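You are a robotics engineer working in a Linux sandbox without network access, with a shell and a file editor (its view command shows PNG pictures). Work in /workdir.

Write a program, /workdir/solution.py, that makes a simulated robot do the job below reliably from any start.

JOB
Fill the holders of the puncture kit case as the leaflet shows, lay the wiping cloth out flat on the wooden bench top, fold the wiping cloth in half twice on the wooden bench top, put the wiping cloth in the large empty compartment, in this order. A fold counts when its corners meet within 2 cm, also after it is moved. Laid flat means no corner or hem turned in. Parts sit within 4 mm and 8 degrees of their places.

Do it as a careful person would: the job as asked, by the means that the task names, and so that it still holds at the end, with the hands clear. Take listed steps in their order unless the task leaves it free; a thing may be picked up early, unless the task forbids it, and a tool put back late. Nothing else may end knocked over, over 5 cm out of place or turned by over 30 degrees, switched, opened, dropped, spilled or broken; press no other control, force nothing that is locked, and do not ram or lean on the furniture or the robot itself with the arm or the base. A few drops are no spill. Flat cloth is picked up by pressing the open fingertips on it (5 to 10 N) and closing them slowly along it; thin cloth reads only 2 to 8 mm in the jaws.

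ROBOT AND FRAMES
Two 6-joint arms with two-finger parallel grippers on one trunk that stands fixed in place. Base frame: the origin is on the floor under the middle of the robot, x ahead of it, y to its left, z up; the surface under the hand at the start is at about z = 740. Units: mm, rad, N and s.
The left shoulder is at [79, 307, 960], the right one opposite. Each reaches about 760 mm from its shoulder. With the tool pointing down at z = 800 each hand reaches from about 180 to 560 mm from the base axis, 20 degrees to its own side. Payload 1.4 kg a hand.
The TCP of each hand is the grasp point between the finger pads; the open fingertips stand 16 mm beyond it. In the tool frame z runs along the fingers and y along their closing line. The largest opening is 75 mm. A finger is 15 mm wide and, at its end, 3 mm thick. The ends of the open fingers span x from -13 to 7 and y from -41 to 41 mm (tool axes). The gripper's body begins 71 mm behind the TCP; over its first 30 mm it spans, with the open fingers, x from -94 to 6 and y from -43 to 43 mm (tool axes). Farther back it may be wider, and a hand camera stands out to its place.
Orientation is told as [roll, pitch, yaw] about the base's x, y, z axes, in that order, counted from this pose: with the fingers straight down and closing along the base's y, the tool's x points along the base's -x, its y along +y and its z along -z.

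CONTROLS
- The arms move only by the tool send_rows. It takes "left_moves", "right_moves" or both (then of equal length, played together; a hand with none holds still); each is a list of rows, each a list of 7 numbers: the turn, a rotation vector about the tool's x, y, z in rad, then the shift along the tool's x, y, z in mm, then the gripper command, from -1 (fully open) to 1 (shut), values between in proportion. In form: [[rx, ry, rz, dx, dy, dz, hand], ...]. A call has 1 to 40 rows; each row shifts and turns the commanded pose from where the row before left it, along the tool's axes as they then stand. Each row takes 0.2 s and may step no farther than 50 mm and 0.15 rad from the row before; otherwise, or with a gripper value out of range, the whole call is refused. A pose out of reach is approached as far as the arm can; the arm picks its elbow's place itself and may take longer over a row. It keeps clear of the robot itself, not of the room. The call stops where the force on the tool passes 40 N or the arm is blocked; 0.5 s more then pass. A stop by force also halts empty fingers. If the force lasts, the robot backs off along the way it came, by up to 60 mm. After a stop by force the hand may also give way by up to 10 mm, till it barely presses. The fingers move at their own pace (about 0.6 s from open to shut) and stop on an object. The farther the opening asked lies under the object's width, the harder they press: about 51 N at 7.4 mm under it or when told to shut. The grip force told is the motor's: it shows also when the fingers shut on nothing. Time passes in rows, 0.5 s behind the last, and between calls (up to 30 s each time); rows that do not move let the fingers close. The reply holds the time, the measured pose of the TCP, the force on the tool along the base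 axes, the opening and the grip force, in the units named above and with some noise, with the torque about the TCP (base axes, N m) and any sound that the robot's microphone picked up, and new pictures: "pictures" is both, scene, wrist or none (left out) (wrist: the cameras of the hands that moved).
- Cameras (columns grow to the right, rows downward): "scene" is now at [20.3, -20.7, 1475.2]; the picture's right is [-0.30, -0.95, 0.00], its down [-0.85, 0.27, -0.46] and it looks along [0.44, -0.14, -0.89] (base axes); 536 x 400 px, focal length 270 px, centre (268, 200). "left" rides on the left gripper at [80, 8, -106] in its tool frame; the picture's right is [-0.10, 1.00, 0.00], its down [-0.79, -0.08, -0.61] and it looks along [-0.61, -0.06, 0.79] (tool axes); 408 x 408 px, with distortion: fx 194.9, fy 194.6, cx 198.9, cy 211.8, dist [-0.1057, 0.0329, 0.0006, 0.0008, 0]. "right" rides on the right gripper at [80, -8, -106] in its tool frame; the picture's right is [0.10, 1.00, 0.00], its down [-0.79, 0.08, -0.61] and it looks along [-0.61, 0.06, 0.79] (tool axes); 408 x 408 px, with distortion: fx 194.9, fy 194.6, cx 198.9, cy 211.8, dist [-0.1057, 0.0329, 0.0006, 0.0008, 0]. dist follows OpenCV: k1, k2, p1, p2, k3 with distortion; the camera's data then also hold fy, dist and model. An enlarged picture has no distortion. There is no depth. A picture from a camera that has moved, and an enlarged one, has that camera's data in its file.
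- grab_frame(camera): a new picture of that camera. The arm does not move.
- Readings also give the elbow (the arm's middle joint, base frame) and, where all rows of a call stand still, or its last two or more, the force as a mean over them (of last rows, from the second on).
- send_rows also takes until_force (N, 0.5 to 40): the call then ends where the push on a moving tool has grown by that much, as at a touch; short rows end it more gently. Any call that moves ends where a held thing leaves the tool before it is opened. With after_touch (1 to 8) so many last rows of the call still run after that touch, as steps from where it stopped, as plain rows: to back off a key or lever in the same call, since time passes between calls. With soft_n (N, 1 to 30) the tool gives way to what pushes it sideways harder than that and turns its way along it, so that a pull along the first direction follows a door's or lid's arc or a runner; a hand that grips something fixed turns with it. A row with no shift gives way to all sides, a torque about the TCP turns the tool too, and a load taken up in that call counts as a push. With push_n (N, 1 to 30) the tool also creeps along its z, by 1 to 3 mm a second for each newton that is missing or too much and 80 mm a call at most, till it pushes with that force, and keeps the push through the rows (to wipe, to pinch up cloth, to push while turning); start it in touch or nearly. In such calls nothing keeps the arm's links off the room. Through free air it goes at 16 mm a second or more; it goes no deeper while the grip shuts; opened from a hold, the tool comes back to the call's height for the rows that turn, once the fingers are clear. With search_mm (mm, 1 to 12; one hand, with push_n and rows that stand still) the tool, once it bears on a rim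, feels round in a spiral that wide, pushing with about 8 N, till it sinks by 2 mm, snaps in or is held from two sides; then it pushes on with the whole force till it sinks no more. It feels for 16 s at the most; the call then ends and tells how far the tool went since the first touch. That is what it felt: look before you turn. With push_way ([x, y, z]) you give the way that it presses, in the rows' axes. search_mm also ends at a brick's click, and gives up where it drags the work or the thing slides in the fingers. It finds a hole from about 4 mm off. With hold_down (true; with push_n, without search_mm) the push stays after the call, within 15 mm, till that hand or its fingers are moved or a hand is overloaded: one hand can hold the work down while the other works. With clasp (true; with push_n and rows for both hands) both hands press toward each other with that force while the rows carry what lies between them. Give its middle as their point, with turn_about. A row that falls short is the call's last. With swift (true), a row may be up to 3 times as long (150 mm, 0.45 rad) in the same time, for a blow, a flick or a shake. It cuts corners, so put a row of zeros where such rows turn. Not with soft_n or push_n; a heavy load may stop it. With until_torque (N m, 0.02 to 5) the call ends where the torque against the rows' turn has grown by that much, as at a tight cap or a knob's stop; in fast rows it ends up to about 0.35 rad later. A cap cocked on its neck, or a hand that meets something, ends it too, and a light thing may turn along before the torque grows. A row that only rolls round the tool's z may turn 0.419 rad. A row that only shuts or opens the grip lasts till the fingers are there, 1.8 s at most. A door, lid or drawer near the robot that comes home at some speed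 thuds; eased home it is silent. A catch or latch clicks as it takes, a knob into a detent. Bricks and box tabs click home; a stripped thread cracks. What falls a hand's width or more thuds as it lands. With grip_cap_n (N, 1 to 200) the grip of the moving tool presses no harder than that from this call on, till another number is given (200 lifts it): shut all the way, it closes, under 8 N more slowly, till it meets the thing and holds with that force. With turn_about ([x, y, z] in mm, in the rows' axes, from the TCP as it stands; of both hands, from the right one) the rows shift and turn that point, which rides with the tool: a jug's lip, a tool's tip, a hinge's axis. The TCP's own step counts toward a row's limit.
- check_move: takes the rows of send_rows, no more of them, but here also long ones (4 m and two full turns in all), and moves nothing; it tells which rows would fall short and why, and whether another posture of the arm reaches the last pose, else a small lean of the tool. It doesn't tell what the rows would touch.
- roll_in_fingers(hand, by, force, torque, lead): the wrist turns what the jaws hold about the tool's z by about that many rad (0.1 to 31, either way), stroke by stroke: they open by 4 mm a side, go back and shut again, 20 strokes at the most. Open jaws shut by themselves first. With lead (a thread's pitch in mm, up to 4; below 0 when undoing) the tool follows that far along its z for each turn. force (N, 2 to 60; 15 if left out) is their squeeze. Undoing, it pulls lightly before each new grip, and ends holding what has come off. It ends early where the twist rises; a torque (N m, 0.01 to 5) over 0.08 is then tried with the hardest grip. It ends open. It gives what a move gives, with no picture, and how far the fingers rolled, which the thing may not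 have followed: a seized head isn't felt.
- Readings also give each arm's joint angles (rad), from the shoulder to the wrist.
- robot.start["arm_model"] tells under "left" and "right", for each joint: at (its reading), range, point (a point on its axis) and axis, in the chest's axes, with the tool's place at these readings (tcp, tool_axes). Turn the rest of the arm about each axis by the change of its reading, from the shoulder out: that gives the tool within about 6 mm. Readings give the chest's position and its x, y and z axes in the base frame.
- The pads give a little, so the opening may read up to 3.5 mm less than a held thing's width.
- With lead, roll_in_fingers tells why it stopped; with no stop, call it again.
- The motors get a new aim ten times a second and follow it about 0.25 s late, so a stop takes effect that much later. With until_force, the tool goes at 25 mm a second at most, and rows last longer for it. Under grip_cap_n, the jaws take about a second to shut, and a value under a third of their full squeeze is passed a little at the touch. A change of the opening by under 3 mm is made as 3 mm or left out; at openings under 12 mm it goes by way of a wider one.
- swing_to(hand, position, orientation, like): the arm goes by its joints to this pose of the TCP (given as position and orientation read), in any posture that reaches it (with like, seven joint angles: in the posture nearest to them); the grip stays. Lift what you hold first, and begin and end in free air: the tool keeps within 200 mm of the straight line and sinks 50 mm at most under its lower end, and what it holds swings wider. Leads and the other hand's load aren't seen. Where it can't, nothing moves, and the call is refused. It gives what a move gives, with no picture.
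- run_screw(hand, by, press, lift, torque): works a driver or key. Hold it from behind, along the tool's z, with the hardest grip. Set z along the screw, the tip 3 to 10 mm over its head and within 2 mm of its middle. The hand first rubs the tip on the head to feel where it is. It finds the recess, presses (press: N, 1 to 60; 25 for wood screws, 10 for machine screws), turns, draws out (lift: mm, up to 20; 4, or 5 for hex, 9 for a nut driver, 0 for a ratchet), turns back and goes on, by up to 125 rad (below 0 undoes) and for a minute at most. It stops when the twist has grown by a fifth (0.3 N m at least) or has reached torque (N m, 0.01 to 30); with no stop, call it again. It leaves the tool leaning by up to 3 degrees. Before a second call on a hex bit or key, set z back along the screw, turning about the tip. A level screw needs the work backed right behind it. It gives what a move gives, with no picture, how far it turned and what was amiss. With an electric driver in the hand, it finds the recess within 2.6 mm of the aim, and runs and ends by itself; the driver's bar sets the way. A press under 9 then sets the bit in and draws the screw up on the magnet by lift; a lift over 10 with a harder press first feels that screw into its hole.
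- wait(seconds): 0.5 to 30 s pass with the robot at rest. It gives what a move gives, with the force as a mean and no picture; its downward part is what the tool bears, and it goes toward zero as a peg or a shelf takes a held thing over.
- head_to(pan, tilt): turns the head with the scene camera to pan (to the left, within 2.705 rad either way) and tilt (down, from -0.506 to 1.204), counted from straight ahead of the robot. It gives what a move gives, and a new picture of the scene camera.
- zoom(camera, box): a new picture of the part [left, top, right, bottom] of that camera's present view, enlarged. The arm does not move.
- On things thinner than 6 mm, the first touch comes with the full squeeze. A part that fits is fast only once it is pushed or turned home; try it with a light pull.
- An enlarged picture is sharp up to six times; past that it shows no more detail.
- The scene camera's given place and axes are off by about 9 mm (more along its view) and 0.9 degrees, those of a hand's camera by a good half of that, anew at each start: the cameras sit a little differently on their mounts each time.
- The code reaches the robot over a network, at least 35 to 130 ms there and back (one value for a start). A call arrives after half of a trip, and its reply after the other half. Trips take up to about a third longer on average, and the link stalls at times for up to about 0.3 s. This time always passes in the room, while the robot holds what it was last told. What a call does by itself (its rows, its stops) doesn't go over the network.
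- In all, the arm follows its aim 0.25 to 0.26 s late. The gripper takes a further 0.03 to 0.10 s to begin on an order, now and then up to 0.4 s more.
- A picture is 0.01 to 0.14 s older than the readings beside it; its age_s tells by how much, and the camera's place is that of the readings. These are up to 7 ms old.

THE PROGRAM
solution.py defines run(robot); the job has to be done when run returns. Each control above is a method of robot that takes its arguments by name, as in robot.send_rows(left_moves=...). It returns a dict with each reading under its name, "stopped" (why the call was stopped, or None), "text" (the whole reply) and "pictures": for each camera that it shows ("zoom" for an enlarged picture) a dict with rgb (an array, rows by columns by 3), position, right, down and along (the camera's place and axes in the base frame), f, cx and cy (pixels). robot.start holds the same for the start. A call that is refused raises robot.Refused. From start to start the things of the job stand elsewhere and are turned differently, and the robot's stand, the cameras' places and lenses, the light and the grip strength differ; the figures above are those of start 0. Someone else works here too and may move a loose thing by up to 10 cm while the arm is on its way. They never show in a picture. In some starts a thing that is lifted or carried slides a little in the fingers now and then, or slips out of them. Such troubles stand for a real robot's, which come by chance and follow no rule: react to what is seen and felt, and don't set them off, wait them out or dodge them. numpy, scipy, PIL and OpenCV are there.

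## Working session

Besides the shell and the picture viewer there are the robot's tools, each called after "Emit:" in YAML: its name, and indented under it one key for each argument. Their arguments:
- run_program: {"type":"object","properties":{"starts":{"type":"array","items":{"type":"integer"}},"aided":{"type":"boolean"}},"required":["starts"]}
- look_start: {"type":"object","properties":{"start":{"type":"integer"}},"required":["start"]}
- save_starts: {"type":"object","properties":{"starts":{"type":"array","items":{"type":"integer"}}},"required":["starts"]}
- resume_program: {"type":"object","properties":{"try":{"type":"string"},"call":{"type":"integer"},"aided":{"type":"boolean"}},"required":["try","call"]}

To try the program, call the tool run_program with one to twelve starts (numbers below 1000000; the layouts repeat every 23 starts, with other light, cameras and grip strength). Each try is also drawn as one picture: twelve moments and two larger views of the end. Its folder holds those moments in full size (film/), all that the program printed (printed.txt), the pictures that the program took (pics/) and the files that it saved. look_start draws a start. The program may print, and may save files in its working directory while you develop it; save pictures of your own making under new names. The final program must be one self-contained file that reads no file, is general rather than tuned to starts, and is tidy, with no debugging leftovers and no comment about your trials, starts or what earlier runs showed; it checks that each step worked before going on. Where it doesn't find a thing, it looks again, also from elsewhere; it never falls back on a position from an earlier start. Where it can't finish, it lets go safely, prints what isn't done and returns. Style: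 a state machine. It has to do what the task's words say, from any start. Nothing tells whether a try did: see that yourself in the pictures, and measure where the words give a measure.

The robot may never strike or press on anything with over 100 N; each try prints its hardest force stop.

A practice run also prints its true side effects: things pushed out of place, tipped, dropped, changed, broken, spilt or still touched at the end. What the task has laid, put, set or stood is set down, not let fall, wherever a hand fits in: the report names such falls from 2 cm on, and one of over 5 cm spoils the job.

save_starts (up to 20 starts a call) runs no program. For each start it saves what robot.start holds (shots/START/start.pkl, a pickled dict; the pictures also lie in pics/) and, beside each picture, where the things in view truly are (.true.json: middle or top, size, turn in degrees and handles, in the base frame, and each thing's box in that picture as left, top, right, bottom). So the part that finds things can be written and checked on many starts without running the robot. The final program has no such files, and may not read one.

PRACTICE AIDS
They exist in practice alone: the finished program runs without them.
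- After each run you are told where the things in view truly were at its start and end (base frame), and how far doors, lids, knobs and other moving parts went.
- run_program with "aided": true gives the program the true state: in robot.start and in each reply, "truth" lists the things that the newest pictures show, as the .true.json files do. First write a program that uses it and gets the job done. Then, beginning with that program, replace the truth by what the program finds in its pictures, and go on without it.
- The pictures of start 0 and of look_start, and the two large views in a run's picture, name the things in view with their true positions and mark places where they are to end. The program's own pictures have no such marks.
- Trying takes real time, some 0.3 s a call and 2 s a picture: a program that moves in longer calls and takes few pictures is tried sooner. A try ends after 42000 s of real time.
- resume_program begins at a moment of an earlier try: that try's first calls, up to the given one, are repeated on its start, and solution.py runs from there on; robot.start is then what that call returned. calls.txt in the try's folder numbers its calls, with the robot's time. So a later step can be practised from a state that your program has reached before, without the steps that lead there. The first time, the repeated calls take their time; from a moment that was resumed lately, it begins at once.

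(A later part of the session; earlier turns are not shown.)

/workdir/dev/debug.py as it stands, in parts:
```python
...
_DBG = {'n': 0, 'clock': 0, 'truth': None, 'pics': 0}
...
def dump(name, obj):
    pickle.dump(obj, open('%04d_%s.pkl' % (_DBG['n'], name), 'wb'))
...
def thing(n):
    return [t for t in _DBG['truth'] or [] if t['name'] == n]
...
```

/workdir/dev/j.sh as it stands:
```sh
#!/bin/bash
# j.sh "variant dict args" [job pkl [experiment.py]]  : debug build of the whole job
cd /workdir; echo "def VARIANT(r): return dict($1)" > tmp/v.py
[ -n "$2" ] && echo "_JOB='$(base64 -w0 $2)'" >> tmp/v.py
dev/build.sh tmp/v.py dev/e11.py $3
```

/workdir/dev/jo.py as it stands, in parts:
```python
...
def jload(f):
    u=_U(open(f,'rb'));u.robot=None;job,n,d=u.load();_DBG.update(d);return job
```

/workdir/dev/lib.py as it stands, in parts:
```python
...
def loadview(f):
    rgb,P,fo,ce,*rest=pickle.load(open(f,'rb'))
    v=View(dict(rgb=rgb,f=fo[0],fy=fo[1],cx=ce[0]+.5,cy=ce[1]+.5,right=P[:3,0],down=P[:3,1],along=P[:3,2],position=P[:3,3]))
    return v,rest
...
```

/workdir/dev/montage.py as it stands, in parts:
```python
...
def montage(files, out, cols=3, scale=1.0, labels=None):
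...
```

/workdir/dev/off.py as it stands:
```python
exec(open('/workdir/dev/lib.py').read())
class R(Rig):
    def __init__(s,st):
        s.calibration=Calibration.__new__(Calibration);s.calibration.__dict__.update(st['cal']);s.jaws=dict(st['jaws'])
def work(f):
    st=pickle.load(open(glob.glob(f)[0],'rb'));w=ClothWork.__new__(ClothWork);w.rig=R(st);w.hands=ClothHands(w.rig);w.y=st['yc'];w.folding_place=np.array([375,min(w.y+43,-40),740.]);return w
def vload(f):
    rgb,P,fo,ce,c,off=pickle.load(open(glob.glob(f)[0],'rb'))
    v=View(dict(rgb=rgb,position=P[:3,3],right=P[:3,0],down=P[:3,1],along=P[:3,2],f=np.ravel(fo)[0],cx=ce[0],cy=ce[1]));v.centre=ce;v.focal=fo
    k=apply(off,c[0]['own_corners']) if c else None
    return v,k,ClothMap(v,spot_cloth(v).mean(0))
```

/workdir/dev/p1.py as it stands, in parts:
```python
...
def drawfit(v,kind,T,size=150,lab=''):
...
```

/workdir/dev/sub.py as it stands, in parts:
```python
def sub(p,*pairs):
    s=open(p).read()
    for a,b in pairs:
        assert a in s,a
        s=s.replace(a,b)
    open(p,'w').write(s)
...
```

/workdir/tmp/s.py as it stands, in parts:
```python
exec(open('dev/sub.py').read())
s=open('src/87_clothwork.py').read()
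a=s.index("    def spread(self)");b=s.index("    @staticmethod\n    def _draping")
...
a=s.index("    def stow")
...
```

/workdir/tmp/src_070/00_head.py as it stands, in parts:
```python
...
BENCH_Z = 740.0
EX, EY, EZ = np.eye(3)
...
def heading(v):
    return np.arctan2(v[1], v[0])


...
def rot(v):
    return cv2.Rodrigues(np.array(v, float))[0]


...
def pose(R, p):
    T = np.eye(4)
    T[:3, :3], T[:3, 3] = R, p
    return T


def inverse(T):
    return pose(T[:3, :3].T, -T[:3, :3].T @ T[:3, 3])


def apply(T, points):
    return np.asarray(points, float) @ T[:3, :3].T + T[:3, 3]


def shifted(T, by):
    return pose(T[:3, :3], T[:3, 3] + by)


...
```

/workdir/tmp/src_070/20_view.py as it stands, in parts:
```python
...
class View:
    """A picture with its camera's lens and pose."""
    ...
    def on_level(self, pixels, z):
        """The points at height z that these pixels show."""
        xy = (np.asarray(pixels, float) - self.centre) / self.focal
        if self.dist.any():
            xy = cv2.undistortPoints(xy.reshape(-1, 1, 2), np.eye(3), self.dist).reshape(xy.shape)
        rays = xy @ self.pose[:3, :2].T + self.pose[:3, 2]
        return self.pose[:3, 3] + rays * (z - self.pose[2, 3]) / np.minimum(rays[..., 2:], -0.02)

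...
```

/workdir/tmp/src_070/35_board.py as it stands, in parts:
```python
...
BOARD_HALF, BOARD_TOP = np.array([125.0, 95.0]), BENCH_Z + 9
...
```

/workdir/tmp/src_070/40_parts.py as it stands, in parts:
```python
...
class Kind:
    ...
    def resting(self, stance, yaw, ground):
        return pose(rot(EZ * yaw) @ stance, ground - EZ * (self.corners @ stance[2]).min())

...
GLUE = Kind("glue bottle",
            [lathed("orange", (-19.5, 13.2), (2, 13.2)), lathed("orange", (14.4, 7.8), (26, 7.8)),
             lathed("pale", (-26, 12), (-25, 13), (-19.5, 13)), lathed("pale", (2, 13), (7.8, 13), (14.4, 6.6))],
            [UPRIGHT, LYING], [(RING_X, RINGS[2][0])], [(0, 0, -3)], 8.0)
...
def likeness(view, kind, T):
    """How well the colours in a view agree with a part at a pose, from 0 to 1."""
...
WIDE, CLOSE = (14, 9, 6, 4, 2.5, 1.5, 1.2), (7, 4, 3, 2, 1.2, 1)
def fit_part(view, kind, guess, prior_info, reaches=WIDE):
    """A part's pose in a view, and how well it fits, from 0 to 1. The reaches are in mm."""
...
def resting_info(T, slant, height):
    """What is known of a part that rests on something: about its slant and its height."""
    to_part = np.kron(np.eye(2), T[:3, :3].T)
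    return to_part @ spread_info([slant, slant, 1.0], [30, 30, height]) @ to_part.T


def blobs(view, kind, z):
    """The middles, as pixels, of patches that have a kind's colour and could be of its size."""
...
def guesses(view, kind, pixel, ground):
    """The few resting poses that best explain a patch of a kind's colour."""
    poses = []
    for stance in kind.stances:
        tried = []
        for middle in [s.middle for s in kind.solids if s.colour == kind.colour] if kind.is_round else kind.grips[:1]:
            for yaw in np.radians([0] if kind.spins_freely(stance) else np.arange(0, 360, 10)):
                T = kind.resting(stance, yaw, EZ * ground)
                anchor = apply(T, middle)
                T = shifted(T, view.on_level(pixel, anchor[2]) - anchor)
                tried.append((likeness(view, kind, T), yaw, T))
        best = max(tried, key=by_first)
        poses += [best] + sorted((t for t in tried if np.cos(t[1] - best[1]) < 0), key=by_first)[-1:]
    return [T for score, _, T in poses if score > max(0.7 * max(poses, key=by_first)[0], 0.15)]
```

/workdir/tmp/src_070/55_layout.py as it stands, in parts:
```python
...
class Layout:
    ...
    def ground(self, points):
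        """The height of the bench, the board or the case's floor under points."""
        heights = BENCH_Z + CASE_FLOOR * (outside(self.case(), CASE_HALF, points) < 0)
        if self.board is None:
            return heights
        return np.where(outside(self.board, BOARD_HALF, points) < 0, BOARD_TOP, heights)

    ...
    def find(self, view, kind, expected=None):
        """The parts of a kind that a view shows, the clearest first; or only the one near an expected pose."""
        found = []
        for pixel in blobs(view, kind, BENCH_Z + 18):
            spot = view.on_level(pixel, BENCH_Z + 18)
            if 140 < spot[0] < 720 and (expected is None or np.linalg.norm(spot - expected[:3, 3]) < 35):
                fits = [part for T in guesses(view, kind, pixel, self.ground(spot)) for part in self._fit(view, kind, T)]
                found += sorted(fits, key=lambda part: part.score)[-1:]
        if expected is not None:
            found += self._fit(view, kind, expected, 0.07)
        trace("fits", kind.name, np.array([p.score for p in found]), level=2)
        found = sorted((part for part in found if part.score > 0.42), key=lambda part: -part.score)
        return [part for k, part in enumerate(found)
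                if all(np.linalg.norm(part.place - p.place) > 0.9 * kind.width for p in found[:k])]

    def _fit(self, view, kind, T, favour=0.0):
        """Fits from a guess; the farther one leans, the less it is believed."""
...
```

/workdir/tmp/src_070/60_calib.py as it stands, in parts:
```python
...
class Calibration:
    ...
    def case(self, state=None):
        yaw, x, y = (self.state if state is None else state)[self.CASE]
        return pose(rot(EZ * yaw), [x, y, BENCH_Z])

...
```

View /workdir/tmp/m.png

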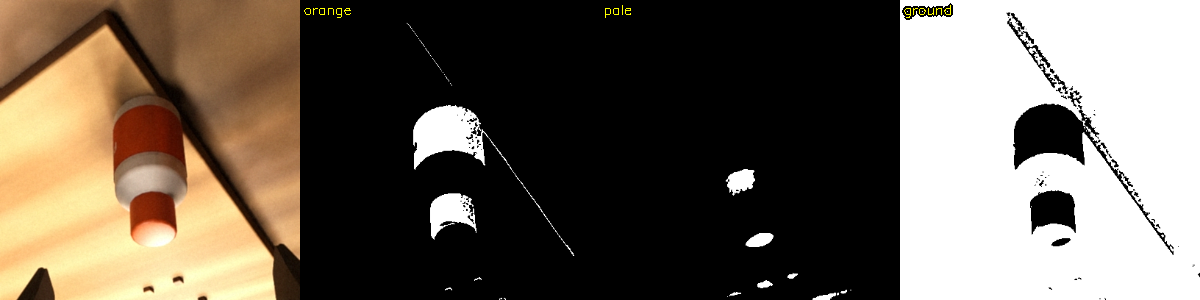

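```bash
cd /workdir && cat dev/p1.py | head -30; sed -n 100,137p src/20_view.py; cat > tmp/g.py <<'E'
exec(open('/workdir/dev/p1.py').read())
import glob,sys
fs=[f for f in sorted(glob.glob('runs/0[3-7]*/*_look.pkl')+glob.glob('runs/0[3-7]*/*_check.pkl'))]
out=[]
for f in fs:
    try: d=pickle.load(open(f,'rb'))
    except Exception: continue
    if len(d)==7 and d[5]=='glue bottle': out.append(f)
print(len(out));pickle.dump(out,open('tmp/gluefiles.pkl','wb'))
E
python3 tmp/g.py
```

```text
exec(open('/workdir/dev/lib.py').read())
KN={k.name:k for k in KINDS}
def drawfit(v,kind,T,size=150,lab=''):
    c=v.project(T[:3,3]);r=(kind.radius+10)*v.scale_at(T[:3,3]);k=size/(2*r)
    M=np.array([[k,0,size/2-k*c[0]],[0,k,size/2-k*c[1]]]);im=cv2.warpAffine(bgr(v.smooth if k<0.8 else v.rgb),M,(size,size))
    eye=apply(inverse(T),v.pose[:3,3])
    for s in kind.solids:
        P,p,n=outline(v,T,s.points,4/k);keep=np.ones(len(P),bool)
        for o in kind.solids: keep&=~o.blocks(P,eye)
        for q in p[keep]:
            q=np.round(M@np.r_[q,1]).astype(int)
            if (q>=0).all() and (q<size).all(): im[q[1],q[0]]=(255,0,255)
    return im

def sample(image, pixels):
    """Interpolated values of an image at an array of (column, row) places."""
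    grid = np.asarray(pixels, np.float32)
    if grid.size == 0:
        return np.zeros(grid.shape[:-1] + image.shape[2:], np.float32)
    values = cv2.remap(image, grid if grid.ndim == 3 else grid.reshape(-1, 1, 2), None,
                       cv2.INTER_LINEAR, borderMode=cv2.BORDER_REPLICATE)
    return values.reshape(grid.shape[:-1] + image.shape[2:])


def profiles(image, pixels, normals, offsets):
    return sample(image, pixels[:, None] + normals[:, None] * offsets[..., None])


def peaks(scores, offsets):
    """For each row of scores, the offset and the height of its highest point."""
    at = np.clip(scores.argmax(1), 1, len(offsets) - 2)
    before, top, after = (scores[np.arange(len(at)), at + k] for k in (-1, 0, 1))
    fine = np.clip(0.5 * (before - after) / np.minimum(before - 2 * top + after, -1e-6), -1, 1)
    height = np.where((top >= before) & (top >= after), top, 0.0)
    return offsets[at] + fine * (offsets[1] - offsets[0]), height


def outline(view, T, solid, spacing=4.0):
    """Points along the outline of a convex solid: on the solid, in the picture, outward normals."""
    pixels = view.project(apply(T, solid))
    hull = cv2.convexHull(pixels.astype(np.float32), returnPoints=False).ravel()
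    hull = np.r_[hull, hull[0]]
    sides = np.diff(pixels[hull], axis=0)
    run = np.r_[0, np.cumsum(np.linalg.norm(sides, axis=1) + 1e-6)]
    count = int(np.clip(run[-1] / spacing, 12, 500))
    at = (np.arange(count) + 0.5) * run[-1] / count
    points = np.stack([np.interp(at, run, solid[hull, k]) for k in range(3)], 1)
    normals = unit(sides[np.searchsorted(run, at) - 1]) @ [[0, -1], [1, 0]]
    return points, view.project(apply(T, points)), normals


70
```

```bash
cd /workdir && grep -n "def hues" -A12 src/00_head.py; cat > tmp/g.py <<'E'
exec(open('/workdir/dev/p1.py').read())
fs=pickle.load(open('tmp/gluefiles.pkl','rb'))
fs=[f for f in fs if not('067_start14' in f and '0467' not in f)]
ims=[];L=[];R=[]
for f in fs:
    v,r=loadview(f);v.clear=r[0].astype(np.float32);T=r[-1]
    G=[(T,CLOSE)]+[(g,WIDE) for p in blobs(v,GLUE,BENCH_Z+18) for g in guesses(v,GLUE,p,apply(T,GLUE.corners)[:,2].min())]
    S,sc=max((fit_part(v,GLUE,g,resting_info(g,.03,5),re) for g,re in G),key=lambda a:a[1])
    l=likeness(v,GLUE,S);R.append((sc,l,f,drawfit(v,GLUE,S,200)))
R.sort(key=lambda a:a[0]);print([round(r[0],2) for r in R])
montage([r[3] for r in R[:10]],'tmp/m.png',5,1,['%s %.2f l%.2f'%(r[2][5:8]+r[2][14:-9],r[0],r[1]) for r in R[:10]])
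E
python3 tmp/g.py
```

```text
[0.46, 0.5, 0.53, 0.54, 0.55, 0.56, 0.56, 0.57, 0.57, 0.58, 0.59, 0.6, 0.61, 0.62, 0.62, 0.62, 0.63, 0.64, 0.64, 0.66, 0.66, 0.67, 0.67, 0.68, 0.68, 0.69, 0.7, 0.71, 0.71, 0.71, 0.72, 0.72, 0.73, 0.75, 0.76, 0.76, 0.77, 0.77, 0.78, 0.78, 0.79, 0.79, 0.79, 0.79, 0.79, 0.8, 0.81, 0.82, 0.83, 0.84, 0.85, 0.86, 0.86, 0.87, 0.88, 0.89, 0.9, 0.95]
```

View /workdir/tmp/m.png

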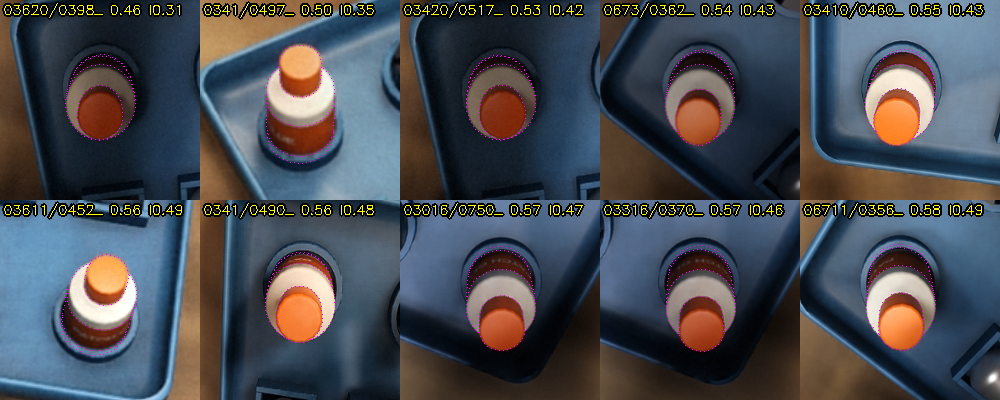

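```bash
cd /workdir && cat dev/jo.py; cat > tmp/g.py <<'E'
exec(open('/workdir/dev/p1.py').read())
f='runs/067_start14/0467_look.pkl'
v,r=loadview(f);v.clear=r[0].astype(np.float32);T=r[-1];print(T, apply(T,GLUE.corners)[:,2].min(),BOARD_TOP)
ims=[];L=[]
B=blobs(v,GLUE,BENCH_Z+18);print(B,[v.on_level(p,BENCH_Z+18) for p in B])
G=[(T,CLOSE)]+[(g,WIDE) for p in B for gr in (BENCH_Z,BOARD_TOP) for g in guesses(v,GLUE,p,gr)]
for g,re in G:
  for sl in (.03,.45):
    S,sc=fit_part(v,GLUE,g,resting_info(g,sl,5+10*sl),re);print(g[:3,3],sl,S[:3,3],S[2,2],sc,likeness(v,GLUE,S));ims.append(drawfit(v,GLUE,S,200));L.append('%.2f'%sc)
montage(ims,'tmp/m.png',6,1,L)
E
python3 tmp/g.py; grep -n "^ *~\?\[46[5-7] " runs/067_start14/printed.txt | cut -c1-200 | tail -5
```

```text
exec(open('dev/off.py').read())
def jload(f):
    u=_U(open(f,'rb'));u.robot=None;job,n,d=u.load();_DBG.update(d);return job
[[  1.    -0.05   0.01 318.2 ]
 [  0.05   1.    -0.   275.21]
 [ -0.01   0.     1.   765.96]
 [  0.     0.     0.     1.  ]] 739.8161258942104 749.0
[array([204.41, 288.6 ]), array([202.36, 182.74])] [array([355.55, 248.66, 758.  ]), array([316.5 , 276.63, 758.  ])]
[318.2  275.21 765.96] 0.03 [321.93 273.04 763.59] 0.9999937088475257 0.25617059420842764 0.2612067605378642
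[318.2  275.21 765.96] 0.45 [319.58 273.99 768.23] 0.9572106386379804 0.2896239209561219 0.22846812140959963
[324.15 269.59 766.  ] 0.03 [318.83 274.15 774.  ] 0.99989795139506 0.6126322485577602 0.4419069976455552
[324.15 269.59 766.  ] 0.45 [318.   274.71 774.93] 0.9999367839064967 0.6212771852525608 0.4385278480556535
[314.13 276.27 775.  ] 0.03 [317.25 275.19 775.77] 0.9999523604505967 0.6124341847889297 0.43398803342552816
[314.13 276.27 775.  ] 0.45 [317.09 275.32 775.98] 0.9999292475961137 0.6203253351121267 0.43439160403428834
[366.35 238.79 762.2 ] 0.03 [364.42 244.94 760.86] 0.0020006853735803666 0.19611807209950094 0.2087953331075646
[366.35 238.79 762.2 ] 0.45 [371.99 238.18 762.05] -0.3411266722209638 0.1718384691721441 0.2126049083094666
[335.81 261.17 753.2 ] 0.03 [336.02 264.84 753.88] 0.0007897773107562409 0.2726942397963643 0.3182008211379892
[335.81 261.17 753.2 ] 0.45 [332.03 264.44 755.69] 0.10814089201943149 0.27449521207380995 0.33188833258374983
[328.62 265.82 762.2 ] 0.03 [329.78 264.95 759.37] 0.010514013483010646 0.3070916630535629 0.34948430821007
[328.62 265.82 762.2 ] 0.45 [329.15 267.99 760.55] 0.097518293140689 0.2604152507547196 0.3444344169828736
961:[465 679s] survey [('ver', 387, -46, 0.99), ('ver', 396, -91, 0.98), ('dge', 411, -182, 0.65), ('dge', 401, -137, 0.63), ('tin', 296, -71, 0.86), ('key', 310, -139, 0.8), ('tle', 318, 275, 0.7)] F
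962:  ~[466 693s] lag left [-0.03 -0.46 -0.15 -1.64  0.72 -1.67] [-0.5  0.9  0.2] [] None
963:  ~[467 693s] fits glue bottle [0.26 0.3 ]
964:[467 693s] SETBACK the glue bottle is not where it was seen
965:[467 693s] STATE survey
```

```bash
cd /workdir && cat src/35_board.py; cat > tmp/g.py <<'E'
exec(open('/workdir/dev/jo.py').read())
import glob
for s in (14,0,3,4,5,7,11,13):
  for f in sorted(glob.glob('runs/067_start%d/*jsurvey.pkl'%s))[1:12:3]:
    j=jload(f);B=j.filler.layout.board;t=[t for t in _DBG['truth'] if 'board' in t['name']][0];c=thing('puncture kit case')[0]
    off=j.rig.calibration.case()@inverse(pose(rot(EZ*np.radians(c['yaw']+90)),[*c['centre'][:2],740]))
    print(s,f[-18:-12],(B[:3,3]-apply(off,t['centre']))[:2],round((heading(B[:3,0])*57.3-t['yaw']+45)%90-45,1), end=' | ')
  print()
E
python3 tmp/g.py
```

```text
# ----------------------------------------------------------------------------- the parts board

BOARD_HALF, BOARD_TOP = np.array([125.0, 95.0]), BENCH_Z + 9
BOARD_PEGS = np.array([[x, y + side, 0] for x in (28, 66) for y in (22, -68) for side in (-12, 12)], float)


def match(image, usable, kernel):
    """At each place, the mean agreement of an image's usable part with a kernel."""
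    kernel = (kernel / np.abs(kernel).sum()).astype(np.float32)
    total, weight = (cv2.filter2D(a.astype(np.float32), -1, k, borderType=cv2.BORDER_CONSTANT)
                     for a, k in ((image * usable, kernel), (usable, np.abs(kernel))))
    return total / np.maximum(weight, 0.45)


def spot_board(view, near):
    """The pose of a rectangle of the board's size that is paler than the wood around it, or None."""
    pitch = 2.5
    grid = level_grid(near, 300, pitch, BOARD_TOP)
    pixels = view.project(grid)
    rgb = sample(view.smooth, pixels)
    usable = ndimage.binary_erosion(is_wood(rgb) & view.shows(pixels), iterations=2)
    shade = np.log(rgb[..., 1] + 4)
    slopes = [ndimage.gaussian_filter(shade, 1.0, order=o) for o in ((1, 0), (0, 1))]
    pale = np.clip((shade - np.percentile(shade[usable], [25, 90]).mean()) / 0.1, -1, 1)
    patch = level_grid((0, 0), 190, pitch, 0)
    best, found = 1.7, None
    for yaw in np.radians(np.arange(-90, 90, 2.5)):
        R = rot(EZ * yaw)
        local = (patch @ R)[..., :2]
        beyond = np.abs(local) - BOARD_HALF
        terms = [(pale, 2.0 * (beyond.max(-1) < 0) - (beyond.max(-1) < 25))]
        for axis in (0, 1):
            side = np.clip(1 - np.abs(beyond[..., axis]) / pitch, 0, 1) * (beyond[..., 1 - axis] < 0)
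            rise = np.clip((slopes[0] * R[0, axis] + slopes[1] * R[1, axis]) / 0.04, -1, 1)
            terms.append((rise, -side * np.sign(local[..., axis])))
        score = sum(match(image, usable, kernel) for image, kernel in terms)
        if score.max() > best:
            best, found = score.max(), pose(R, grid.reshape(-1, 3)[score.argmax()])
    trace("board", best, found if found is None else found[:3, 3], level=2)
    return found
14 4/0083 [2.01 0.85] -1.0 | 14 4/0224 [-1.46 -1.15] -1.0 | 14 4/0370 [-3.27 -1.77] -1.0 | 14 4/0467 [-1.79 -2.2 ] 1.5 | 
0 0/0084 [-2.23  0.48] -1.0 | 0 0/0206 [-5.62 -0.81] -1.0 | 0 0/0349 [-3.77 -1.23] -1.0 | 
3 3/0084 [ 0.22 -1.05] -0.0 | 3 3/0223 [-1.28 -1.06] -0.0 | 3 3/0362 [ 1.22 -0.95] -0.0 | 
4 4/0083 [-4.   -1.49] 1.0 | 4 4/0212 [-1.84 -2.26] 1.0 | 4 4/0322 [-2.39 -1.31] 1.0 | 4 4/0465 [-2.68 -0.54] 1.0 | 
5 5/0083 [-1.31 -0.01] -1.0 | 5 5/0236 [ 0.02 -0.18] -1.0 | 5 5/0349 [-0.39 -0.44] -1.0 | 
7 7/0087 [ 1.3  -1.79] 0.0 | 7 7/0236 [ 0.95 -1.63] 0.0 | 7 7/0352 [ 1.32 -1.49] 0.0 | 
11 1/0095 [-3.82 -1.1 ] 0.5 | 11 1/0232 [-2.03 -3.38] 0.5 | 11 1/0356 [-1.48 -3.03] 0.5 | 
13 3/0081 [-1.58 -1.02] 0.0 | 13 3/0219 [-2.52 -1.34] 0.0 | 13 3/0351 [-5.59 -1.9 ] 0.0 | 13 3/0500 [-1.47 -0.86] 0.0 | 
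```

```bash
cd /workdir && python3 - <<'E'
exec(open('dev/sub.py').read())
sub('src/40_parts.py',
("""                T = kind.resting(stance, yaw, EZ * ground)
                anchor = apply(T, middle)
                T = shifted(T, view.on_level(pixel, anchor[2]) - anchor)
""","""                T = kind.resting(stance, yaw, 0 * EZ)
                anchor = apply(T, middle)
                height = ground(T[:3, 3] + view.on_level(pixel, BENCH_Z + 5 + anchor[2]) - anchor)
                T = shifted(T, view.on_level(pixel, height + anchor[2]) - anchor)
"""))
sub('src/55_layout.py',
("""            spot = view.on_level(pixel, BENCH_Z + 18)
            if 140 < spot[0] < 720 and (expected is None or np.linalg.norm(spot - expected[:3, 3]) < 35):
                fits = [part for T in guesses(view, kind, pixel, self.ground(spot)) for part in self._fit(view, kind, T)]
""","""            spots = np.array([view.on_level(pixel, BENCH_Z + height) for height in (18, 55 if kind is GLUE else 18)])
            if 140 < spots[0, 0] < 720 and (expected is None or np.linalg.norm(spots - expected[:3, 3], axis=1).min() < 35):
                fits = [part for T in guesses(view, kind, pixel, self.ground) for part in self._fit(view, kind, T)]
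"""))
E
cat > tmp/g.py <<'E'
exec(open('/workdir/dev/jo.py').read())
j=jload('runs/067_start14/0467_jsurvey.pkl')
d=pickle.load(open('runs/067_start14/0467_look.pkl','rb'))
v=View(dict(rgb=d[0],f=d[2][0],fy=d[2][1],cx=d[3][0]+.5,cy=d[3][1]+.5,right=d[1][:3,0],down=d[1][:3,1],along=d[1][:3,2],position=d[1][:3,3]));v.clear=d[4].astype(np.float32)
print([(p.place,p.score) for p in j.filler.layout.find(v,GLUE,d[6])])
E
python3 tmp/g.py; dev/j.sh "tries=10,pics=1" && echo built
```

```text
  ~[467 693s] fits glue bottle [0.62 0.26 0.3 ]
[(array([317.09, 275.32, 775.98]), 0.6195874178374768)]
built
```

Emit:
run_program:
  starts: [0,1,5,6,10,13,14,17,18,19,21,22]
  aided: true

```text
start 0: the program ran to its end; ended at 868 s after 573 calls; force stops 0; side effects: none; picture: runs/078_start0/film.png
truly, at the start (base frame, mm): puncture kit case middle [422.0, -237.0, 751.0], turned -80.0 degrees; tyre lever middle [430.0, 115.0, 754.0], turned -154.0 degrees; tyre lever middle [375.0, 1.0, 755.0], turned -99.0 degrees; gas cartridge middle [381.0, 44.0, 760.0], turned -99.0 degrees; gas cartridge middle [368.0, -45.0, 760.0], turned -99.0 degrees; patch tin middle [240.0, -18.0, 760.0], turned -99.0 degrees; spoke key middle [251.0, 51.0, 757.0], turned -99.0 degrees; glue bottle middle [305.0, 110.0, 775.0], turned -87.0 degrees; wiping cloth middle [620.0, 58.0, 755.0], its own corners [[685.0, 81.0, 741.0], [686.0, 8.0, 741.0], [523.0, 1.0, 743.0], [595.0, 186.0, 741.0]], 31% lying open; large empty compartment top [516.0, -221.0, 744.0], turned -80.0 degrees; torch middle [439.0, 594.0, 970.0], turned 1.0 degrees; puncture parts board middle [319.0, 31.0, 746.0], turned -99.0 degrees
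truly, at the end (base frame, mm): puncture kit case middle [421.0, -244.0, 751.0], turned -79.0 degrees; tyre lever middle [353.0, -234.0, 750.0], turned -79.0 degrees; tyre lever middle [344.0, -187.0, 750.0], turned -79.0 degrees; gas cartridge middle [370.0, -324.0, 755.0], turned -80.0 degrees; gas cartridge middle [362.0, -279.0, 755.0], turned -80.0 degrees; patch tin middle [255.0, -213.0, 755.0], turned -115.0 degrees; spoke key middle [267.0, -282.0, 752.0], turned -150.0 degrees; glue bottle middle [278.0, -339.0, 770.0], turned -155.0 degrees; wiping cloth middle [539.0, -213.0, 749.0], its own corners [[469.0, -147.0, 748.0], [484.0, -143.0, 755.0], [492.0, -139.0, 758.0], [474.0, -146.0, 745.0]], 26% lying open; wooden bench top top [590.0, -400.0, 740.0], turned -90.0 degrees; large empty compartment top [516.0, -227.0, 744.0], turned -79.0 degrees

start 1: the program ran to its end; ended at 1105 s after 732 calls; force stops 0; side effects: none; picture: runs/078_start1/film.png
truly, at the start (base frame, mm): puncture kit case middle [389.0, -122.0, 751.0], turned 118.0 degrees; tyre lever middle [337.0, 268.0, 755.0], turned -74.0 degrees; tyre lever middle [330.0, 153.0, 755.0], turned -90.0 degrees; gas cartridge middle [330.0, 197.0, 760.0], turned -90.0 degrees; gas cartridge middle [330.0, 107.0, 760.0], turned -90.0 degrees; patch tin middle [200.0, 114.0, 760.0], turned -90.0 degrees; spoke key middle [200.0, 184.0, 757.0], turned -90.0 degrees; glue bottle middle [225.0, 242.0, 775.0], turned -52.0 degrees; wiping cloth middle [610.0, 237.0, 761.0], its own corners [[646.0, 266.0, 741.0], [678.0, 196.0, 741.0], [530.0, 184.0, 741.0], [574.0, 355.0, 741.0]], 32% lying open; wooden bench top top [540.0, -250.0, 740.0], turned -90.0 degrees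; large empty compartment top [304.0, -167.0, 744.0], turned 118.0 degrees; puncture parts board middle [270.0, 175.0, 746.0], turned -90.0 degrees
truly, at the end (base frame, mm): puncture kit case middle [380.0, -139.0, 751.0], turned 126.0 degrees; tyre lever middle [472.0, -155.0, 750.0], turned 126.0 degrees; tyre lever middle [447.0, -116.0, 750.0], turned 126.0 degrees; gas cartridge middle [394.0, -43.0, 755.0], turned 126.0 degrees; gas cartridge middle [420.0, -80.0, 755.0], turned -56.0 degrees; patch tin middle [543.0, -96.0, 755.0], turned -171.0 degrees; spoke key middle [503.0, -39.0, 752.0], turned -142.0 degrees; glue bottle middle [468.0, 10.0, 770.0], turned -157.0 degrees; wiping cloth middle [301.0, -186.0, 750.0], its own corners [[318.0, -90.0, 749.0], [330.0, -122.0, 758.0], [310.0, -97.0, 757.0], [330.0, -98.0, 749.0]], 26% lying open; wooden bench top top [540.0, -250.0, 740.0], turned -90.0 degrees; large empty compartment top [303.0, -196.0, 744.0], turned 126.0 degrees; puncture parts board middle [270.0, 175.0, 746.0], turned -90.0 degrees

start 5: the program ran to its end; ended at 822 s after 564 calls; force stops 0; side effects: none; picture: runs/078_start5/film.png
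truly, at the start (base frame, mm): puncture kit case middle [438.0, -147.0, 751.0], turned -87.0 degrees; tyre lever middle [327.0, 201.0, 755.0], turned -78.0 degrees; tyre lever middle [369.0, 103.0, 755.0], turned -94.0 degrees; gas cartridge middle [371.0, 147.0, 760.0], turned -94.0 degrees; gas cartridge middle [366.0, 57.0, 760.0], turned -94.0 degrees; patch tin middle [254.0, 51.0, 760.0], turned -81.0 degrees; spoke key middle [264.0, 117.0, 757.0], turned 52.0 degrees; glue bottle middle [227.0, 219.0, 775.0], turned 13.0 degrees; wiping cloth middle [609.0, 244.0, 756.0], its own corners [[634.0, 284.0, 741.0], [673.0, 223.0, 741.0], [537.0, 170.0, 741.0], [514.0, 338.0, 734.0]], 28% lying open; wooden bench top top [590.0, -300.0, 740.0], turned -90.0 degrees; large empty compartment top [533.0, -142.0, 744.0], turned -87.0 degrees; puncture parts board middle [310.0, 129.0, 746.0], turned -94.0 degrees
truly, at the end (base frame, mm): puncture kit case middle [438.0, -149.0, 751.0], turned -89.0 degrees; tyre lever middle [373.0, -128.0, 750.0], turned -89.0 degrees; tyre lever middle [371.0, -82.0, 750.0], turned -89.0 degrees; gas cartridge middle [371.0, -174.0, 755.0], turned -89.0 degrees; gas cartridge middle [372.0, -220.0, 755.0], turned -90.0 degrees; patch tin middle [279.0, -91.0, 755.0], turned -104.0 degrees; spoke key middle [281.0, -161.0, 752.0], turned 19.0 degrees; glue bottle middle [280.0, -220.0, 770.0], turned 75.0 degrees; wiping cloth middle [554.0, -139.0, 750.0], its own corners [[492.0, -69.0, 748.0], [519.0, -56.0, 750.0], [515.0, -58.0, 751.0], [496.0, -67.0, 745.0]], 26% lying open; wooden bench top top [590.0, -300.0, 740.0], turned -90.0 degrees; large empty compartment top [534.0, -147.0, 744.0], turned -89.0 degrees;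 puncture parts board middle [310.0, 129.0, 746.0], turned -94.0 degrees

start 6: the program ran to its end; ended at 1245 s after 751 calls; force stops 0; side effects: none; picture: runs/078_start6/film.png
truly, at the start (base frame, mm): puncture kit case middle [453.0, -196.0, 751.0], turned -105.0 degrees; tyre lever middle [475.0, 170.0, 754.0], turned -110.0 degrees; tyre lever middle [439.0, 48.0, 755.0], turned -89.0 degrees; gas cartridge middle [438.0, 92.0, 760.0], turned -89.0 degrees; gas cartridge middle [484.0, -6.0, 760.0], turned -105.0 degrees; patch tin middle [310.0, 6.0, 760.0], turned -89.0 degrees; spoke key middle [308.0, 76.0, 757.0], turned -89.0 degrees; glue bottle middle [342.0, 152.0, 775.0], turned -35.0 degrees; wiping cloth middle [689.0, 132.0, 756.0], its own corners [[745.0, 161.0, 741.0], [758.0, 89.0, 741.0], [627.0, 53.0, 743.0], [675.0, 258.0, 741.0]], 32% lying open; large empty compartment top [546.0, -220.0, 744.0], turned -105.0 degrees; torch middle [489.0, 644.0, 970.0], turned 1.0 degrees; puncture parts board middle [378.0, 69.0, 746.0], turned -89.0 degrees
truly, at the end (base frame, mm): puncture kit case middle [395.0, -614.0, 751.0], turned -110.0 degrees; tyre lever middle [358.0, -526.0, 750.0], turned -110.0 degrees; tyre lever middle [340.0, -568.0, 750.0], turned -110.0 degrees; gas cartridge middle [308.0, -657.0, 755.0], turned 70.0 degrees; gas cartridge middle [324.0, -614.0, 755.0], turned 70.0 degrees; patch tin middle [267.0, -502.0, 755.0], turned -101.0 degrees; spoke key middle [243.0, -568.0, 752.0], turned -123.0 degrees; glue bottle middle [223.0, -624.0, 770.0], turned 161.0 degrees; wiping cloth middle [495.0, -181.0, 746.0], its own corners [[516.0, -27.0, 751.0], [536.0, -83.0, 753.0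], [570.0, -339.0, 741.0], [344.0, -210.0, 741.0]], 54% lying open; wooden bench top top [640.0, -350.0, 740.0], turned -90.0 degrees; large empty compartment top [485.0, -646.0, 744.0], turned -110.0 degrees; puncture parts board middle [378.0, 69.0, 746.0], turned -89.0 degrees; puncture kit leaflet middle [927.0, -180.0, 873.0], turned -83.0 degrees

start 10: the program ran to its end; ended at 1061 s after 677 calls; force stops 0; side effects: none; picture: runs/078_start10/film.png
truly, at the start (base frame, mm): puncture kit case middle [348.0, -202.0, 751.0], turned 79.0 degrees; tyre lever middle [309.0, 177.0, 754.0], turned -63.0 degrees; tyre lever middle [321.0, 52.0, 755.0], turned -96.0 degrees; gas cartridge middle [326.0, 95.0, 760.0], turned -96.0 degrees; gas cartridge middle [316.0, 6.0, 760.0], turned -96.0 degrees; patch tin middle [188.0, 27.0, 760.0], turned -96.0 degrees; spoke key middle [212.0, 110.0, 757.0], turned 169.0 degrees; glue bottle middle [182.0, 177.0, 775.0], turned 125.0 degrees; wiping cloth middle [583.0, 184.0, 760.0], its own corners [[623.0, 199.0, 741.0], [648.0, 104.0, 741.0], [474.0, 149.0, 743.0], [558.0, 297.0, 716.0]], 27% lying open; wooden bench top top [540.0, -350.0, 740.0], turned -90.0 degrees; large empty compartment top [254.0, -184.0, 744.0], turned 79.0 degrees; puncture parts board middle [264.0, 80.0, 746.0], turned -96.0 degrees
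truly, at the end (base frame, mm): puncture kit case middle [392.0, -597.0, 751.0], turned 78.0 degrees; tyre lever middle [443.0, -677.0, 750.0], turned 79.0 degrees; gas cartridge middle [470.0, -543.0, 755.0], turned 80.0 degrees; gas cartridge middle [460.0, -588.0, 755.0], turned 78.0 degrees; patch tin middle [535.0, -687.0, 755.0], turned -69.0 degrees; glue bottle middle [561.0, -561.0, 770.0], turned -167.0 degrees; wiping cloth middle [387.0, -198.0, 742.0], its own corners [[528.0, -76.0, 753.0], [511.0, -339.0, 741.0], [244.0, -321.0, 741.0], [269.0, -53.0, 742.0]], 97% lying open; wooden bench top top [540.0, -350.0, 740.0], turned -90.0 degrees; large empty compartment top [298.0, -577.0, 744.0], turned 78.0 degrees; puncture parts board middle [264.0, 81.0, 746.0], turned -96.0 degrees; torch middle [389.0, 644.0, 970.0], turned 1.0 degrees

start 13: the program ran to its end; ended at 969 s after 622 calls; force stops 0; side effects: none; picture: runs/078_start13/film.png
truly, at the start (base frame, mm): puncture kit case middle [459.0, -105.0, 751.0], turned -79.0 degrees; tyre lever middle [478.0, 270.0, 755.0], turned 139.0 degrees; tyre lever middle [447.0, 151.0, 755.0], turned -80.0 degrees; gas cartridge middle [439.0, 194.0, 760.0], turned -80.0 degrees; gas cartridge middle [454.0, 105.0, 760.0], turned -80.0 degrees; patch tin middle [352.0, 98.0, 760.0], turned -52.0 degrees; spoke key middle [321.0, 170.0, 757.0], turned -160.0 degrees; glue bottle middle [317.0, 236.0, 775.0], turned -124.0 degrees; wiping cloth middle [710.0, 244.0, 755.0], its own corners [[736.0, 271.0, 747.0], [775.0, 217.0, 741.0], [625.0, 151.0, 741.0], [617.0, 343.0, 741.0]], 32% lying open; wooden bench top top [640.0, -250.0, 740.0], turned -90.0 degrees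; large empty compartment top [553.0, -87.0, 744.0], turned -79.0 degrees; puncture parts board middle [384.0, 162.0, 746.0], turned -80.0 degrees
truly, at the end (base frame, mm): puncture kit case middle [460.0, -107.0, 751.0], turned -80.0 degrees; tyre lever middle [392.0, -94.0, 750.0], turned -80.0 degrees; tyre lever middle [384.0, -50.0, 750.0], turned -80.0 degrees; gas cartridge middle [400.0, -142.0, 755.0], turned -80.0 degrees; gas cartridge middle [406.0, -186.0, 755.0], turned -80.0 degrees; patch tin middle [293.0, -75.0, 755.0], turned -93.0 degrees; spoke key middle [306.0, -142.0, 752.0], turned -140.0 degrees; glue bottle middle [316.0, -201.0, 770.0], turned -152.0 degrees; wiping cloth middle [564.0, -80.0, 750.0], its own corners [[485.0, -24.0, 748.0], [525.0, 0.0, 772.0], [506.0, -23.0, 759.0], [505.0, -20.0, 745.0]], 28% lying open; wooden bench top top [640.0, -250.0, 740.0], turned -90.0 degrees; large empty compartment top [554.0, -91.0, 744.0], turned -80.0 degrees; puncture parts board middle [384.0, 163.0, 746.0], turned -80.0 degrees

start 14: the program ran to its end; ended at 1171 s after 701 calls; force stops 0; side effects: none; picture: runs/078_start14/film.png
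truly, at the start (base frame, mm): puncture kit case middle [474.0, -106.0, 751.0], turned -79.0 degrees; tyre lever middle [464.0, 243.0, 755.0], turned -94.0 degrees; tyre lever middle [458.0, 154.0, 755.0], turned -94.0 degrees; gas cartridge middle [427.0, 200.0, 760.0], turned 79.0 degrees; gas cartridge middle [455.0, 108.0, 760.0], turned -94.0 degrees; patch tin middle [362.0, 126.0, 760.0], turned 83.0 degrees; spoke key middle [330.0, 193.0, 757.0], turned -94.0 degrees; glue bottle middle [318.0, 270.0, 775.0], turned 12.0 degrees; wiping cloth middle [653.0, 198.0, 759.0], its own corners [[687.0, 237.0, 744.0], [715.0, 177.0, 741.0], [569.0, 144.0, 741.0], [565.0, 292.0, 741.0]], 27% lying open; wooden bench top top [640.0, -250.0, 740.0], turned -90.0 degrees; large empty compartment top [568.0, -87.0, 744.0], turned -79.0 degrees; puncture parts board middle [399.0, 179.0, 746.0], turned -94.0 degrees
truly, at the end (base frame, mm): puncture kit case middle [413.0, -499.0, 751.0], turned -79.0 degrees; tyre lever middle [342.0, -487.0, 750.0], turned -79.0 degrees; gas cartridge middle [361.0, -580.0, 755.0], turned -79.0 degrees; gas cartridge middle [350.0, -533.0, 755.0], turned -79.0 degrees; patch tin middle [247.0, -468.0, 755.0], turned 29.0 degrees; spoke key middle [259.0, -536.0, 752.0], turned 116.0 degrees; glue bottle middle [270.0, -595.0, 770.0], turned -26.0 degrees; wiping cloth middle [431.0, -97.0, 742.0], its own corners [[562.0, 43.0, 742.0], [538.0, -209.0, 749.0], [304.0, -233.0, 752.0], [294.0, 38.0, 742.0]], 96% lying open; wooden bench top top [640.0, -250.0, 740.0], turned -90.0 degrees; puncture parts board middle [399.0, 179.0, 746.0], turned -94.0 degrees; puncture kit leaflet middle [921.0, -161.0, 873.0], turned -94.0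 degrees

start 17: the program ran to its end; ended at 816 s after 539 calls; force stops 0; side effects: none; picture: runs/078_start17/film.png
truly, at the start (base frame, mm): puncture kit case middle [409.0, -114.0, 751.0], turned -92.0 degrees; tyre lever middle [371.0, 211.0, 755.0], turned -60.0 degrees; tyre lever middle [351.0, 94.0, 755.0], turned -91.0 degrees; gas cartridge middle [352.0, 138.0, 760.0], turned -91.0 degrees; gas cartridge middle [350.0, 48.0, 760.0], turned -91.0 degrees; patch tin middle [220.0, 57.0, 760.0], turned -91.0 degrees; spoke key middle [221.0, 127.0, 757.0], turned -91.0 degrees; glue bottle middle [232.0, 195.0, 775.0], turned 37.0 degrees; wiping cloth middle [613.0, 208.0, 762.0], its own corners [[634.0, 223.0, 741.0], [677.0, 130.0, 741.0], [525.0, 161.0, 745.0], [582.0, 321.0, 742.0]], 27% lying open; wooden bench top top [540.0, -300.0, 740.0], turned -90.0 degrees; large empty compartment top [505.0, -118.0, 744.0], turned -92.0 degrees; puncture parts board middle [291.0, 117.0, 746.0], turned -91.0 degrees
truly, at the end (base frame, mm): puncture kit case middle [419.0, -112.0, 751.0], turned -94.0 degrees; tyre lever middle [357.0, -83.0, 750.0], turned -95.0 degrees; tyre lever middle [360.0, -39.0, 750.0], turned -95.0 degrees; gas cartridge middle [347.0, -175.0, 755.0], turned -94.0 degrees; gas cartridge middle [350.0, -130.0, 755.0], turned -93.0 degrees; patch tin middle [266.0, -40.0, 755.0], turned -110.0 degrees; spoke key middle [261.0, -110.0, 752.0], turned -109.0 degrees; glue bottle middle [257.0, -169.0, 770.0], turned 53.0 degrees; wiping cloth middle [532.0, -112.0, 748.0], its own corners [[479.0, -32.0, 747.0], [489.0, -32.0, 750.0], [498.0, -33.0, 752.0], [482.0, -30.0, 745.0]], 26% lying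 open; wooden bench top top [540.0, -300.0, 740.0], turned -90.0 degrees; large empty compartment top [515.0, -120.0, 744.0], turned -94.0 degrees; puncture parts board middle [291.0, 117.0, 746.0], turned -91.0 degrees

start 18: the program ran to its end; ended at 1223 s after 785 calls; force stops 0; side effects: none; picture: runs/078_start18/film.png
truly, at the start (base frame, mm): puncture kit case middle [446.0, -235.0, 751.0], turned 96.0 degrees; tyre lever middle [417.0, 121.0, 751.0], turned -80.0 degrees; tyre lever middle [401.0, -4.0, 755.0], turned -90.0 degrees; gas cartridge middle [401.0, 40.0, 760.0], turned -90.0 degrees; gas cartridge middle [416.0, -50.0, 760.0], turned -89.0 degrees; patch tin middle [280.0, -66.0, 760.0], turned 153.0 degrees; spoke key middle [314.0, 18.0, 757.0], turned -87.0 degrees; glue bottle middle [291.0, 154.0, 753.0], turned 1.0 degrees; wiping cloth middle [609.0, 126.0, 755.0], its own corners [[681.0, 136.0, 741.0], [662.0, 65.0, 741.0], [499.0, 109.0, 743.0], [626.0, 236.0, 727.0]], 30% lying open; wooden bench top top [590.0, -400.0, 740.0], turned -90.0 degrees; large empty compartment top [350.0, -246.0, 744.0], turned 96.0 degrees; puncture parts board middle [341.0, 18.0, 746.0], turned -90.0 degrees
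truly, at the end (base frame, mm): puncture kit case middle [448.0, -249.0, 751.0], turned 98.0 degrees; tyre lever middle [516.0, -261.0, 750.0], turned 99.0 degrees; tyre lever middle [523.0, -307.0, 750.0], turned 98.0 degrees; gas cartridge middle [509.0, -218.0, 755.0], turned 98.0 degrees; gas cartridge middle [502.0, -172.0, 755.0], turned 98.0 degrees; patch tin middle [612.0, -288.0, 755.0], turned 99.0 degrees; spoke key middle [602.0, -218.0, 752.0], turned -129.0 degrees; glue bottle middle [594.0, -160.0, 770.0], turned -52.0 degrees; wiping cloth middle [338.0, -248.0, 749.0], its own corners [[369.0, -167.0, 746.0], [379.0, -163.0, 753.0], [381.0, -165.0, 759.0], [372.0, -167.0, 745.0]], 27% lying open; wooden bench top top [590.0, -400.0, 740.0], turned -90.0 degrees; large empty compartment top [353.0, -263.0, 744.0], turned 98.0 degrees

start 19: the program ran to its end; ended at 929 s after 615 calls; force stops 0; side effects: none; picture: runs/078_start19/film.png
truly, at the start (base frame, mm): puncture kit case middle [405.0, -140.0, 751.0], turned -102.0 degrees; tyre lever middle [398.0, 185.0, 755.0], turned -89.0 degrees; tyre lever middle [399.0, 95.0, 755.0], turned -89.0 degrees; gas cartridge middle [398.0, 139.0, 760.0], turned -89.0 degrees; gas cartridge middle [399.0, 49.0, 760.0], turned -89.0 degrees; patch tin middle [279.0, 52.0, 760.0], turned 15.0 degrees; spoke key middle [268.0, 125.0, 757.0], turned -89.0 degrees; glue bottle middle [298.0, 195.0, 775.0], turned -83.0 degrees; wiping cloth middle [598.0, 155.0, 759.0], its own corners [[633.0, 175.0, 741.0], [656.0, 104.0, 741.0], [521.0, 88.0, 744.0], [564.0, 282.0, 741.0]], 30% lying open; wooden bench top top [590.0, -300.0, 740.0], turned -90.0 degrees; large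 empty compartment top [499.0, -160.0, 744.0], turned -102.0 degrees; puncture parts board middle [339.0, 117.0, 746.0], turned -89.0 degrees
truly, at the end (base frame, mm): puncture kit case middle [397.0, -560.0, 751.0], turned -103.0 degrees; tyre lever middle [338.0, -524.0, 750.0], turned -103.0 degrees; tyre lever middle [349.0, -479.0, 750.0], turned -103.0 degrees; gas cartridge middle [317.0, -612.0, 755.0], turned -103.0 degrees; gas cartridge middle [326.0, -567.0, 755.0], turned -103.0 degrees; patch tin middle [256.0, -465.0, 755.0], turned 9.0 degrees; spoke key middle [241.0, -535.0, 752.0], turned -137.0 degrees; glue bottle middle [228.0, -591.0, 770.0], turned -37.0 degrees; wiping cloth middle [490.0, -158.0, 741.0], its own corners [[629.0, -21.0, 744.0], [611.0, -284.0, 741.0], [363.0, -293.0, 742.0], [357.0, -20.0, 741.0]], 98% lying open; wooden bench top top [590.0, -300.0, 740.0], turned -90.0 degrees; large empty compartment top [490.0, -582.0, 744.0], turned -103.0 degrees; puncture kit leaflet middle [871.0, -85.0, 873.0], turned -88.0 degrees; puncture parts board middle [339.0, 117.0, 746.0], turned -89.0 degrees

start 21: the program ran to its end; ended at 1124 s after 729 calls; force stops 0; side effects: none; picture: runs/078_start21/film.png
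truly, at the start (base frame, mm): puncture kit case middle [356.0, -215.0, 751.0], turned -87.0 degrees; tyre lever middle [309.0, 179.0, 754.0], turned 17.0 degrees; tyre lever middle [309.0, 54.0, 755.0], turned -95.0 degrees; gas cartridge middle [313.0, 97.0, 760.0], turned -95.0 degrees; gas cartridge middle [338.0, 3.0, 760.0], turned -101.0 degrees; patch tin middle [177.0, 26.0, 760.0], turned -95.0 degrees; spoke key middle [198.0, 103.0, 757.0], turned 41.0 degrees; glue bottle middle [225.0, 152.0, 775.0], turned -173.0 degrees; wiping cloth middle [576.0, 206.0, 759.0], its own corners [[622.0, 229.0, 741.0], [639.0, 157.0, 741.0], [488.0, 156.0, 744.0], [541.0, 276.0, 692.0]], 26% lying open; wooden bench top top [540.0, -350.0, 740.0], turned -90.0 degrees; large empty compartment top [452.0, -210.0, 744.0], turned -87.0 degrees; puncture parts board middle [251.0, 80.0, 746.0], turned -95.0 degrees
truly, at the end (base frame, mm): puncture kit case middle [404.0, -591.0, 751.0], turned -85.0 degrees; tyre lever middle [336.0, -574.0, 750.0], turned -85.0 degrees; tyre lever middle [333.0, -528.0, 750.0], turned -85.0 degrees; gas cartridge middle [340.0, -621.0, 755.0], turned -85.0 degrees; gas cartridge middle [346.0, -666.0, 755.0], turned -85.0 degrees; patch tin middle [241.0, -543.0, 755.0], turned -70.0 degrees; spoke key middle [247.0, -615.0, 752.0], turned 66.0 degrees; glue bottle middle [252.0, -673.0, 770.0], turned 170.0 degrees; wiping cloth middle [418.0, -203.0, 742.0], its own corners [[565.0, -74.0, 743.0], [534.0, -344.0, 741.0], [314.0, -329.0, 741.0], [290.0, -60.0, 742.0]], 93% lying open; wooden bench top top [540.0, -350.0, 740.0], turned -90.0 degrees; large empty compartment top [500.0, -583.0, 744.0], turned -85.0 degrees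; puncture kit leaflet middle [842.0, -255.0, 873.0], turned -95.0 degrees; torch middle [389.0, 644.0, 970.0], turned 1.0 degrees; puncture parts board middle [250.0, 80.0, 746.0], turned -95.0 degrees

start 22: the program ran to its end; ended at 749 s after 504 calls; force stops 0; side effects: none; picture: runs/078_start22/film.png
truly, at the start (base frame, mm): puncture kit case middle [432.0, 53.0, 751.0], turned -95.0 degrees; tyre lever middle [376.0, 385.0, 755.0], turned -91.0 degrees; tyre lever middle [374.0, 295.0, 755.0], turned -91.0 degrees; gas cartridge middle [375.0, 338.0, 760.0], turned -91.0 degrees; gas cartridge middle [373.0, 248.0, 760.0], turned -91.0 degrees; patch tin middle [268.0, 251.0, 760.0], turned -46.0 degrees; spoke key middle [236.0, 325.0, 757.0], turned -61.0 degrees; glue bottle middle [286.0, 395.0, 775.0], turned -111.0 degrees; wiping cloth middle [595.0, 408.0, 756.0], its own corners [[633.0, 449.0, 741.0], [672.0, 394.0, 741.0], [527.0, 317.0, 741.0], [534.0, 515.0, 741.0]], 30% lying open; wooden bench top top [590.0, -100.0, 740.0], turned -90.0 degrees; large empty compartment top [528.0, 44.0, 744.0], turned -95.0 degrees; puncture parts board middle [314.0, 318.0, 746.0], turned -91.0 degrees
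truly, at the end (base frame, mm): puncture kit case middle [423.0, 44.0, 751.0], turned -95.0 degrees; tyre lever middle [360.0, 71.0, 750.0], turned -95.0 degrees; tyre lever middle [365.0, 117.0, 750.0], turned -95.0 degrees; gas cartridge middle [353.0, -19.0, 755.0], turned -94.0 degrees; gas cartridge middle [354.0, 28.0, 755.0], turned 86.0 degrees; patch tin middle [270.0, 118.0, 755.0], turned -68.0 degrees; spoke key middle [265.0, 48.0, 752.0], turned -94.0 degrees; glue bottle middle [260.0, -10.0, 770.0], turned -173.0 degrees; wiping cloth middle [533.0, 51.0, 748.0], its own corners [[482.0, 133.0, 749.0], [488.0, 128.0, 755.0], [502.0, 128.0, 755.0], [490.0, 134.0, 747.0]], 27% lying open; wooden bench top top [590.0, -100.0, 740.0], turned -90.0 degrees; large empty compartment top [519.0, 35.0, 744.0], turned -95.0 degrees; puncture parts board middle [314.0, 318.0, 746.0], turned -91.0 degrees
```

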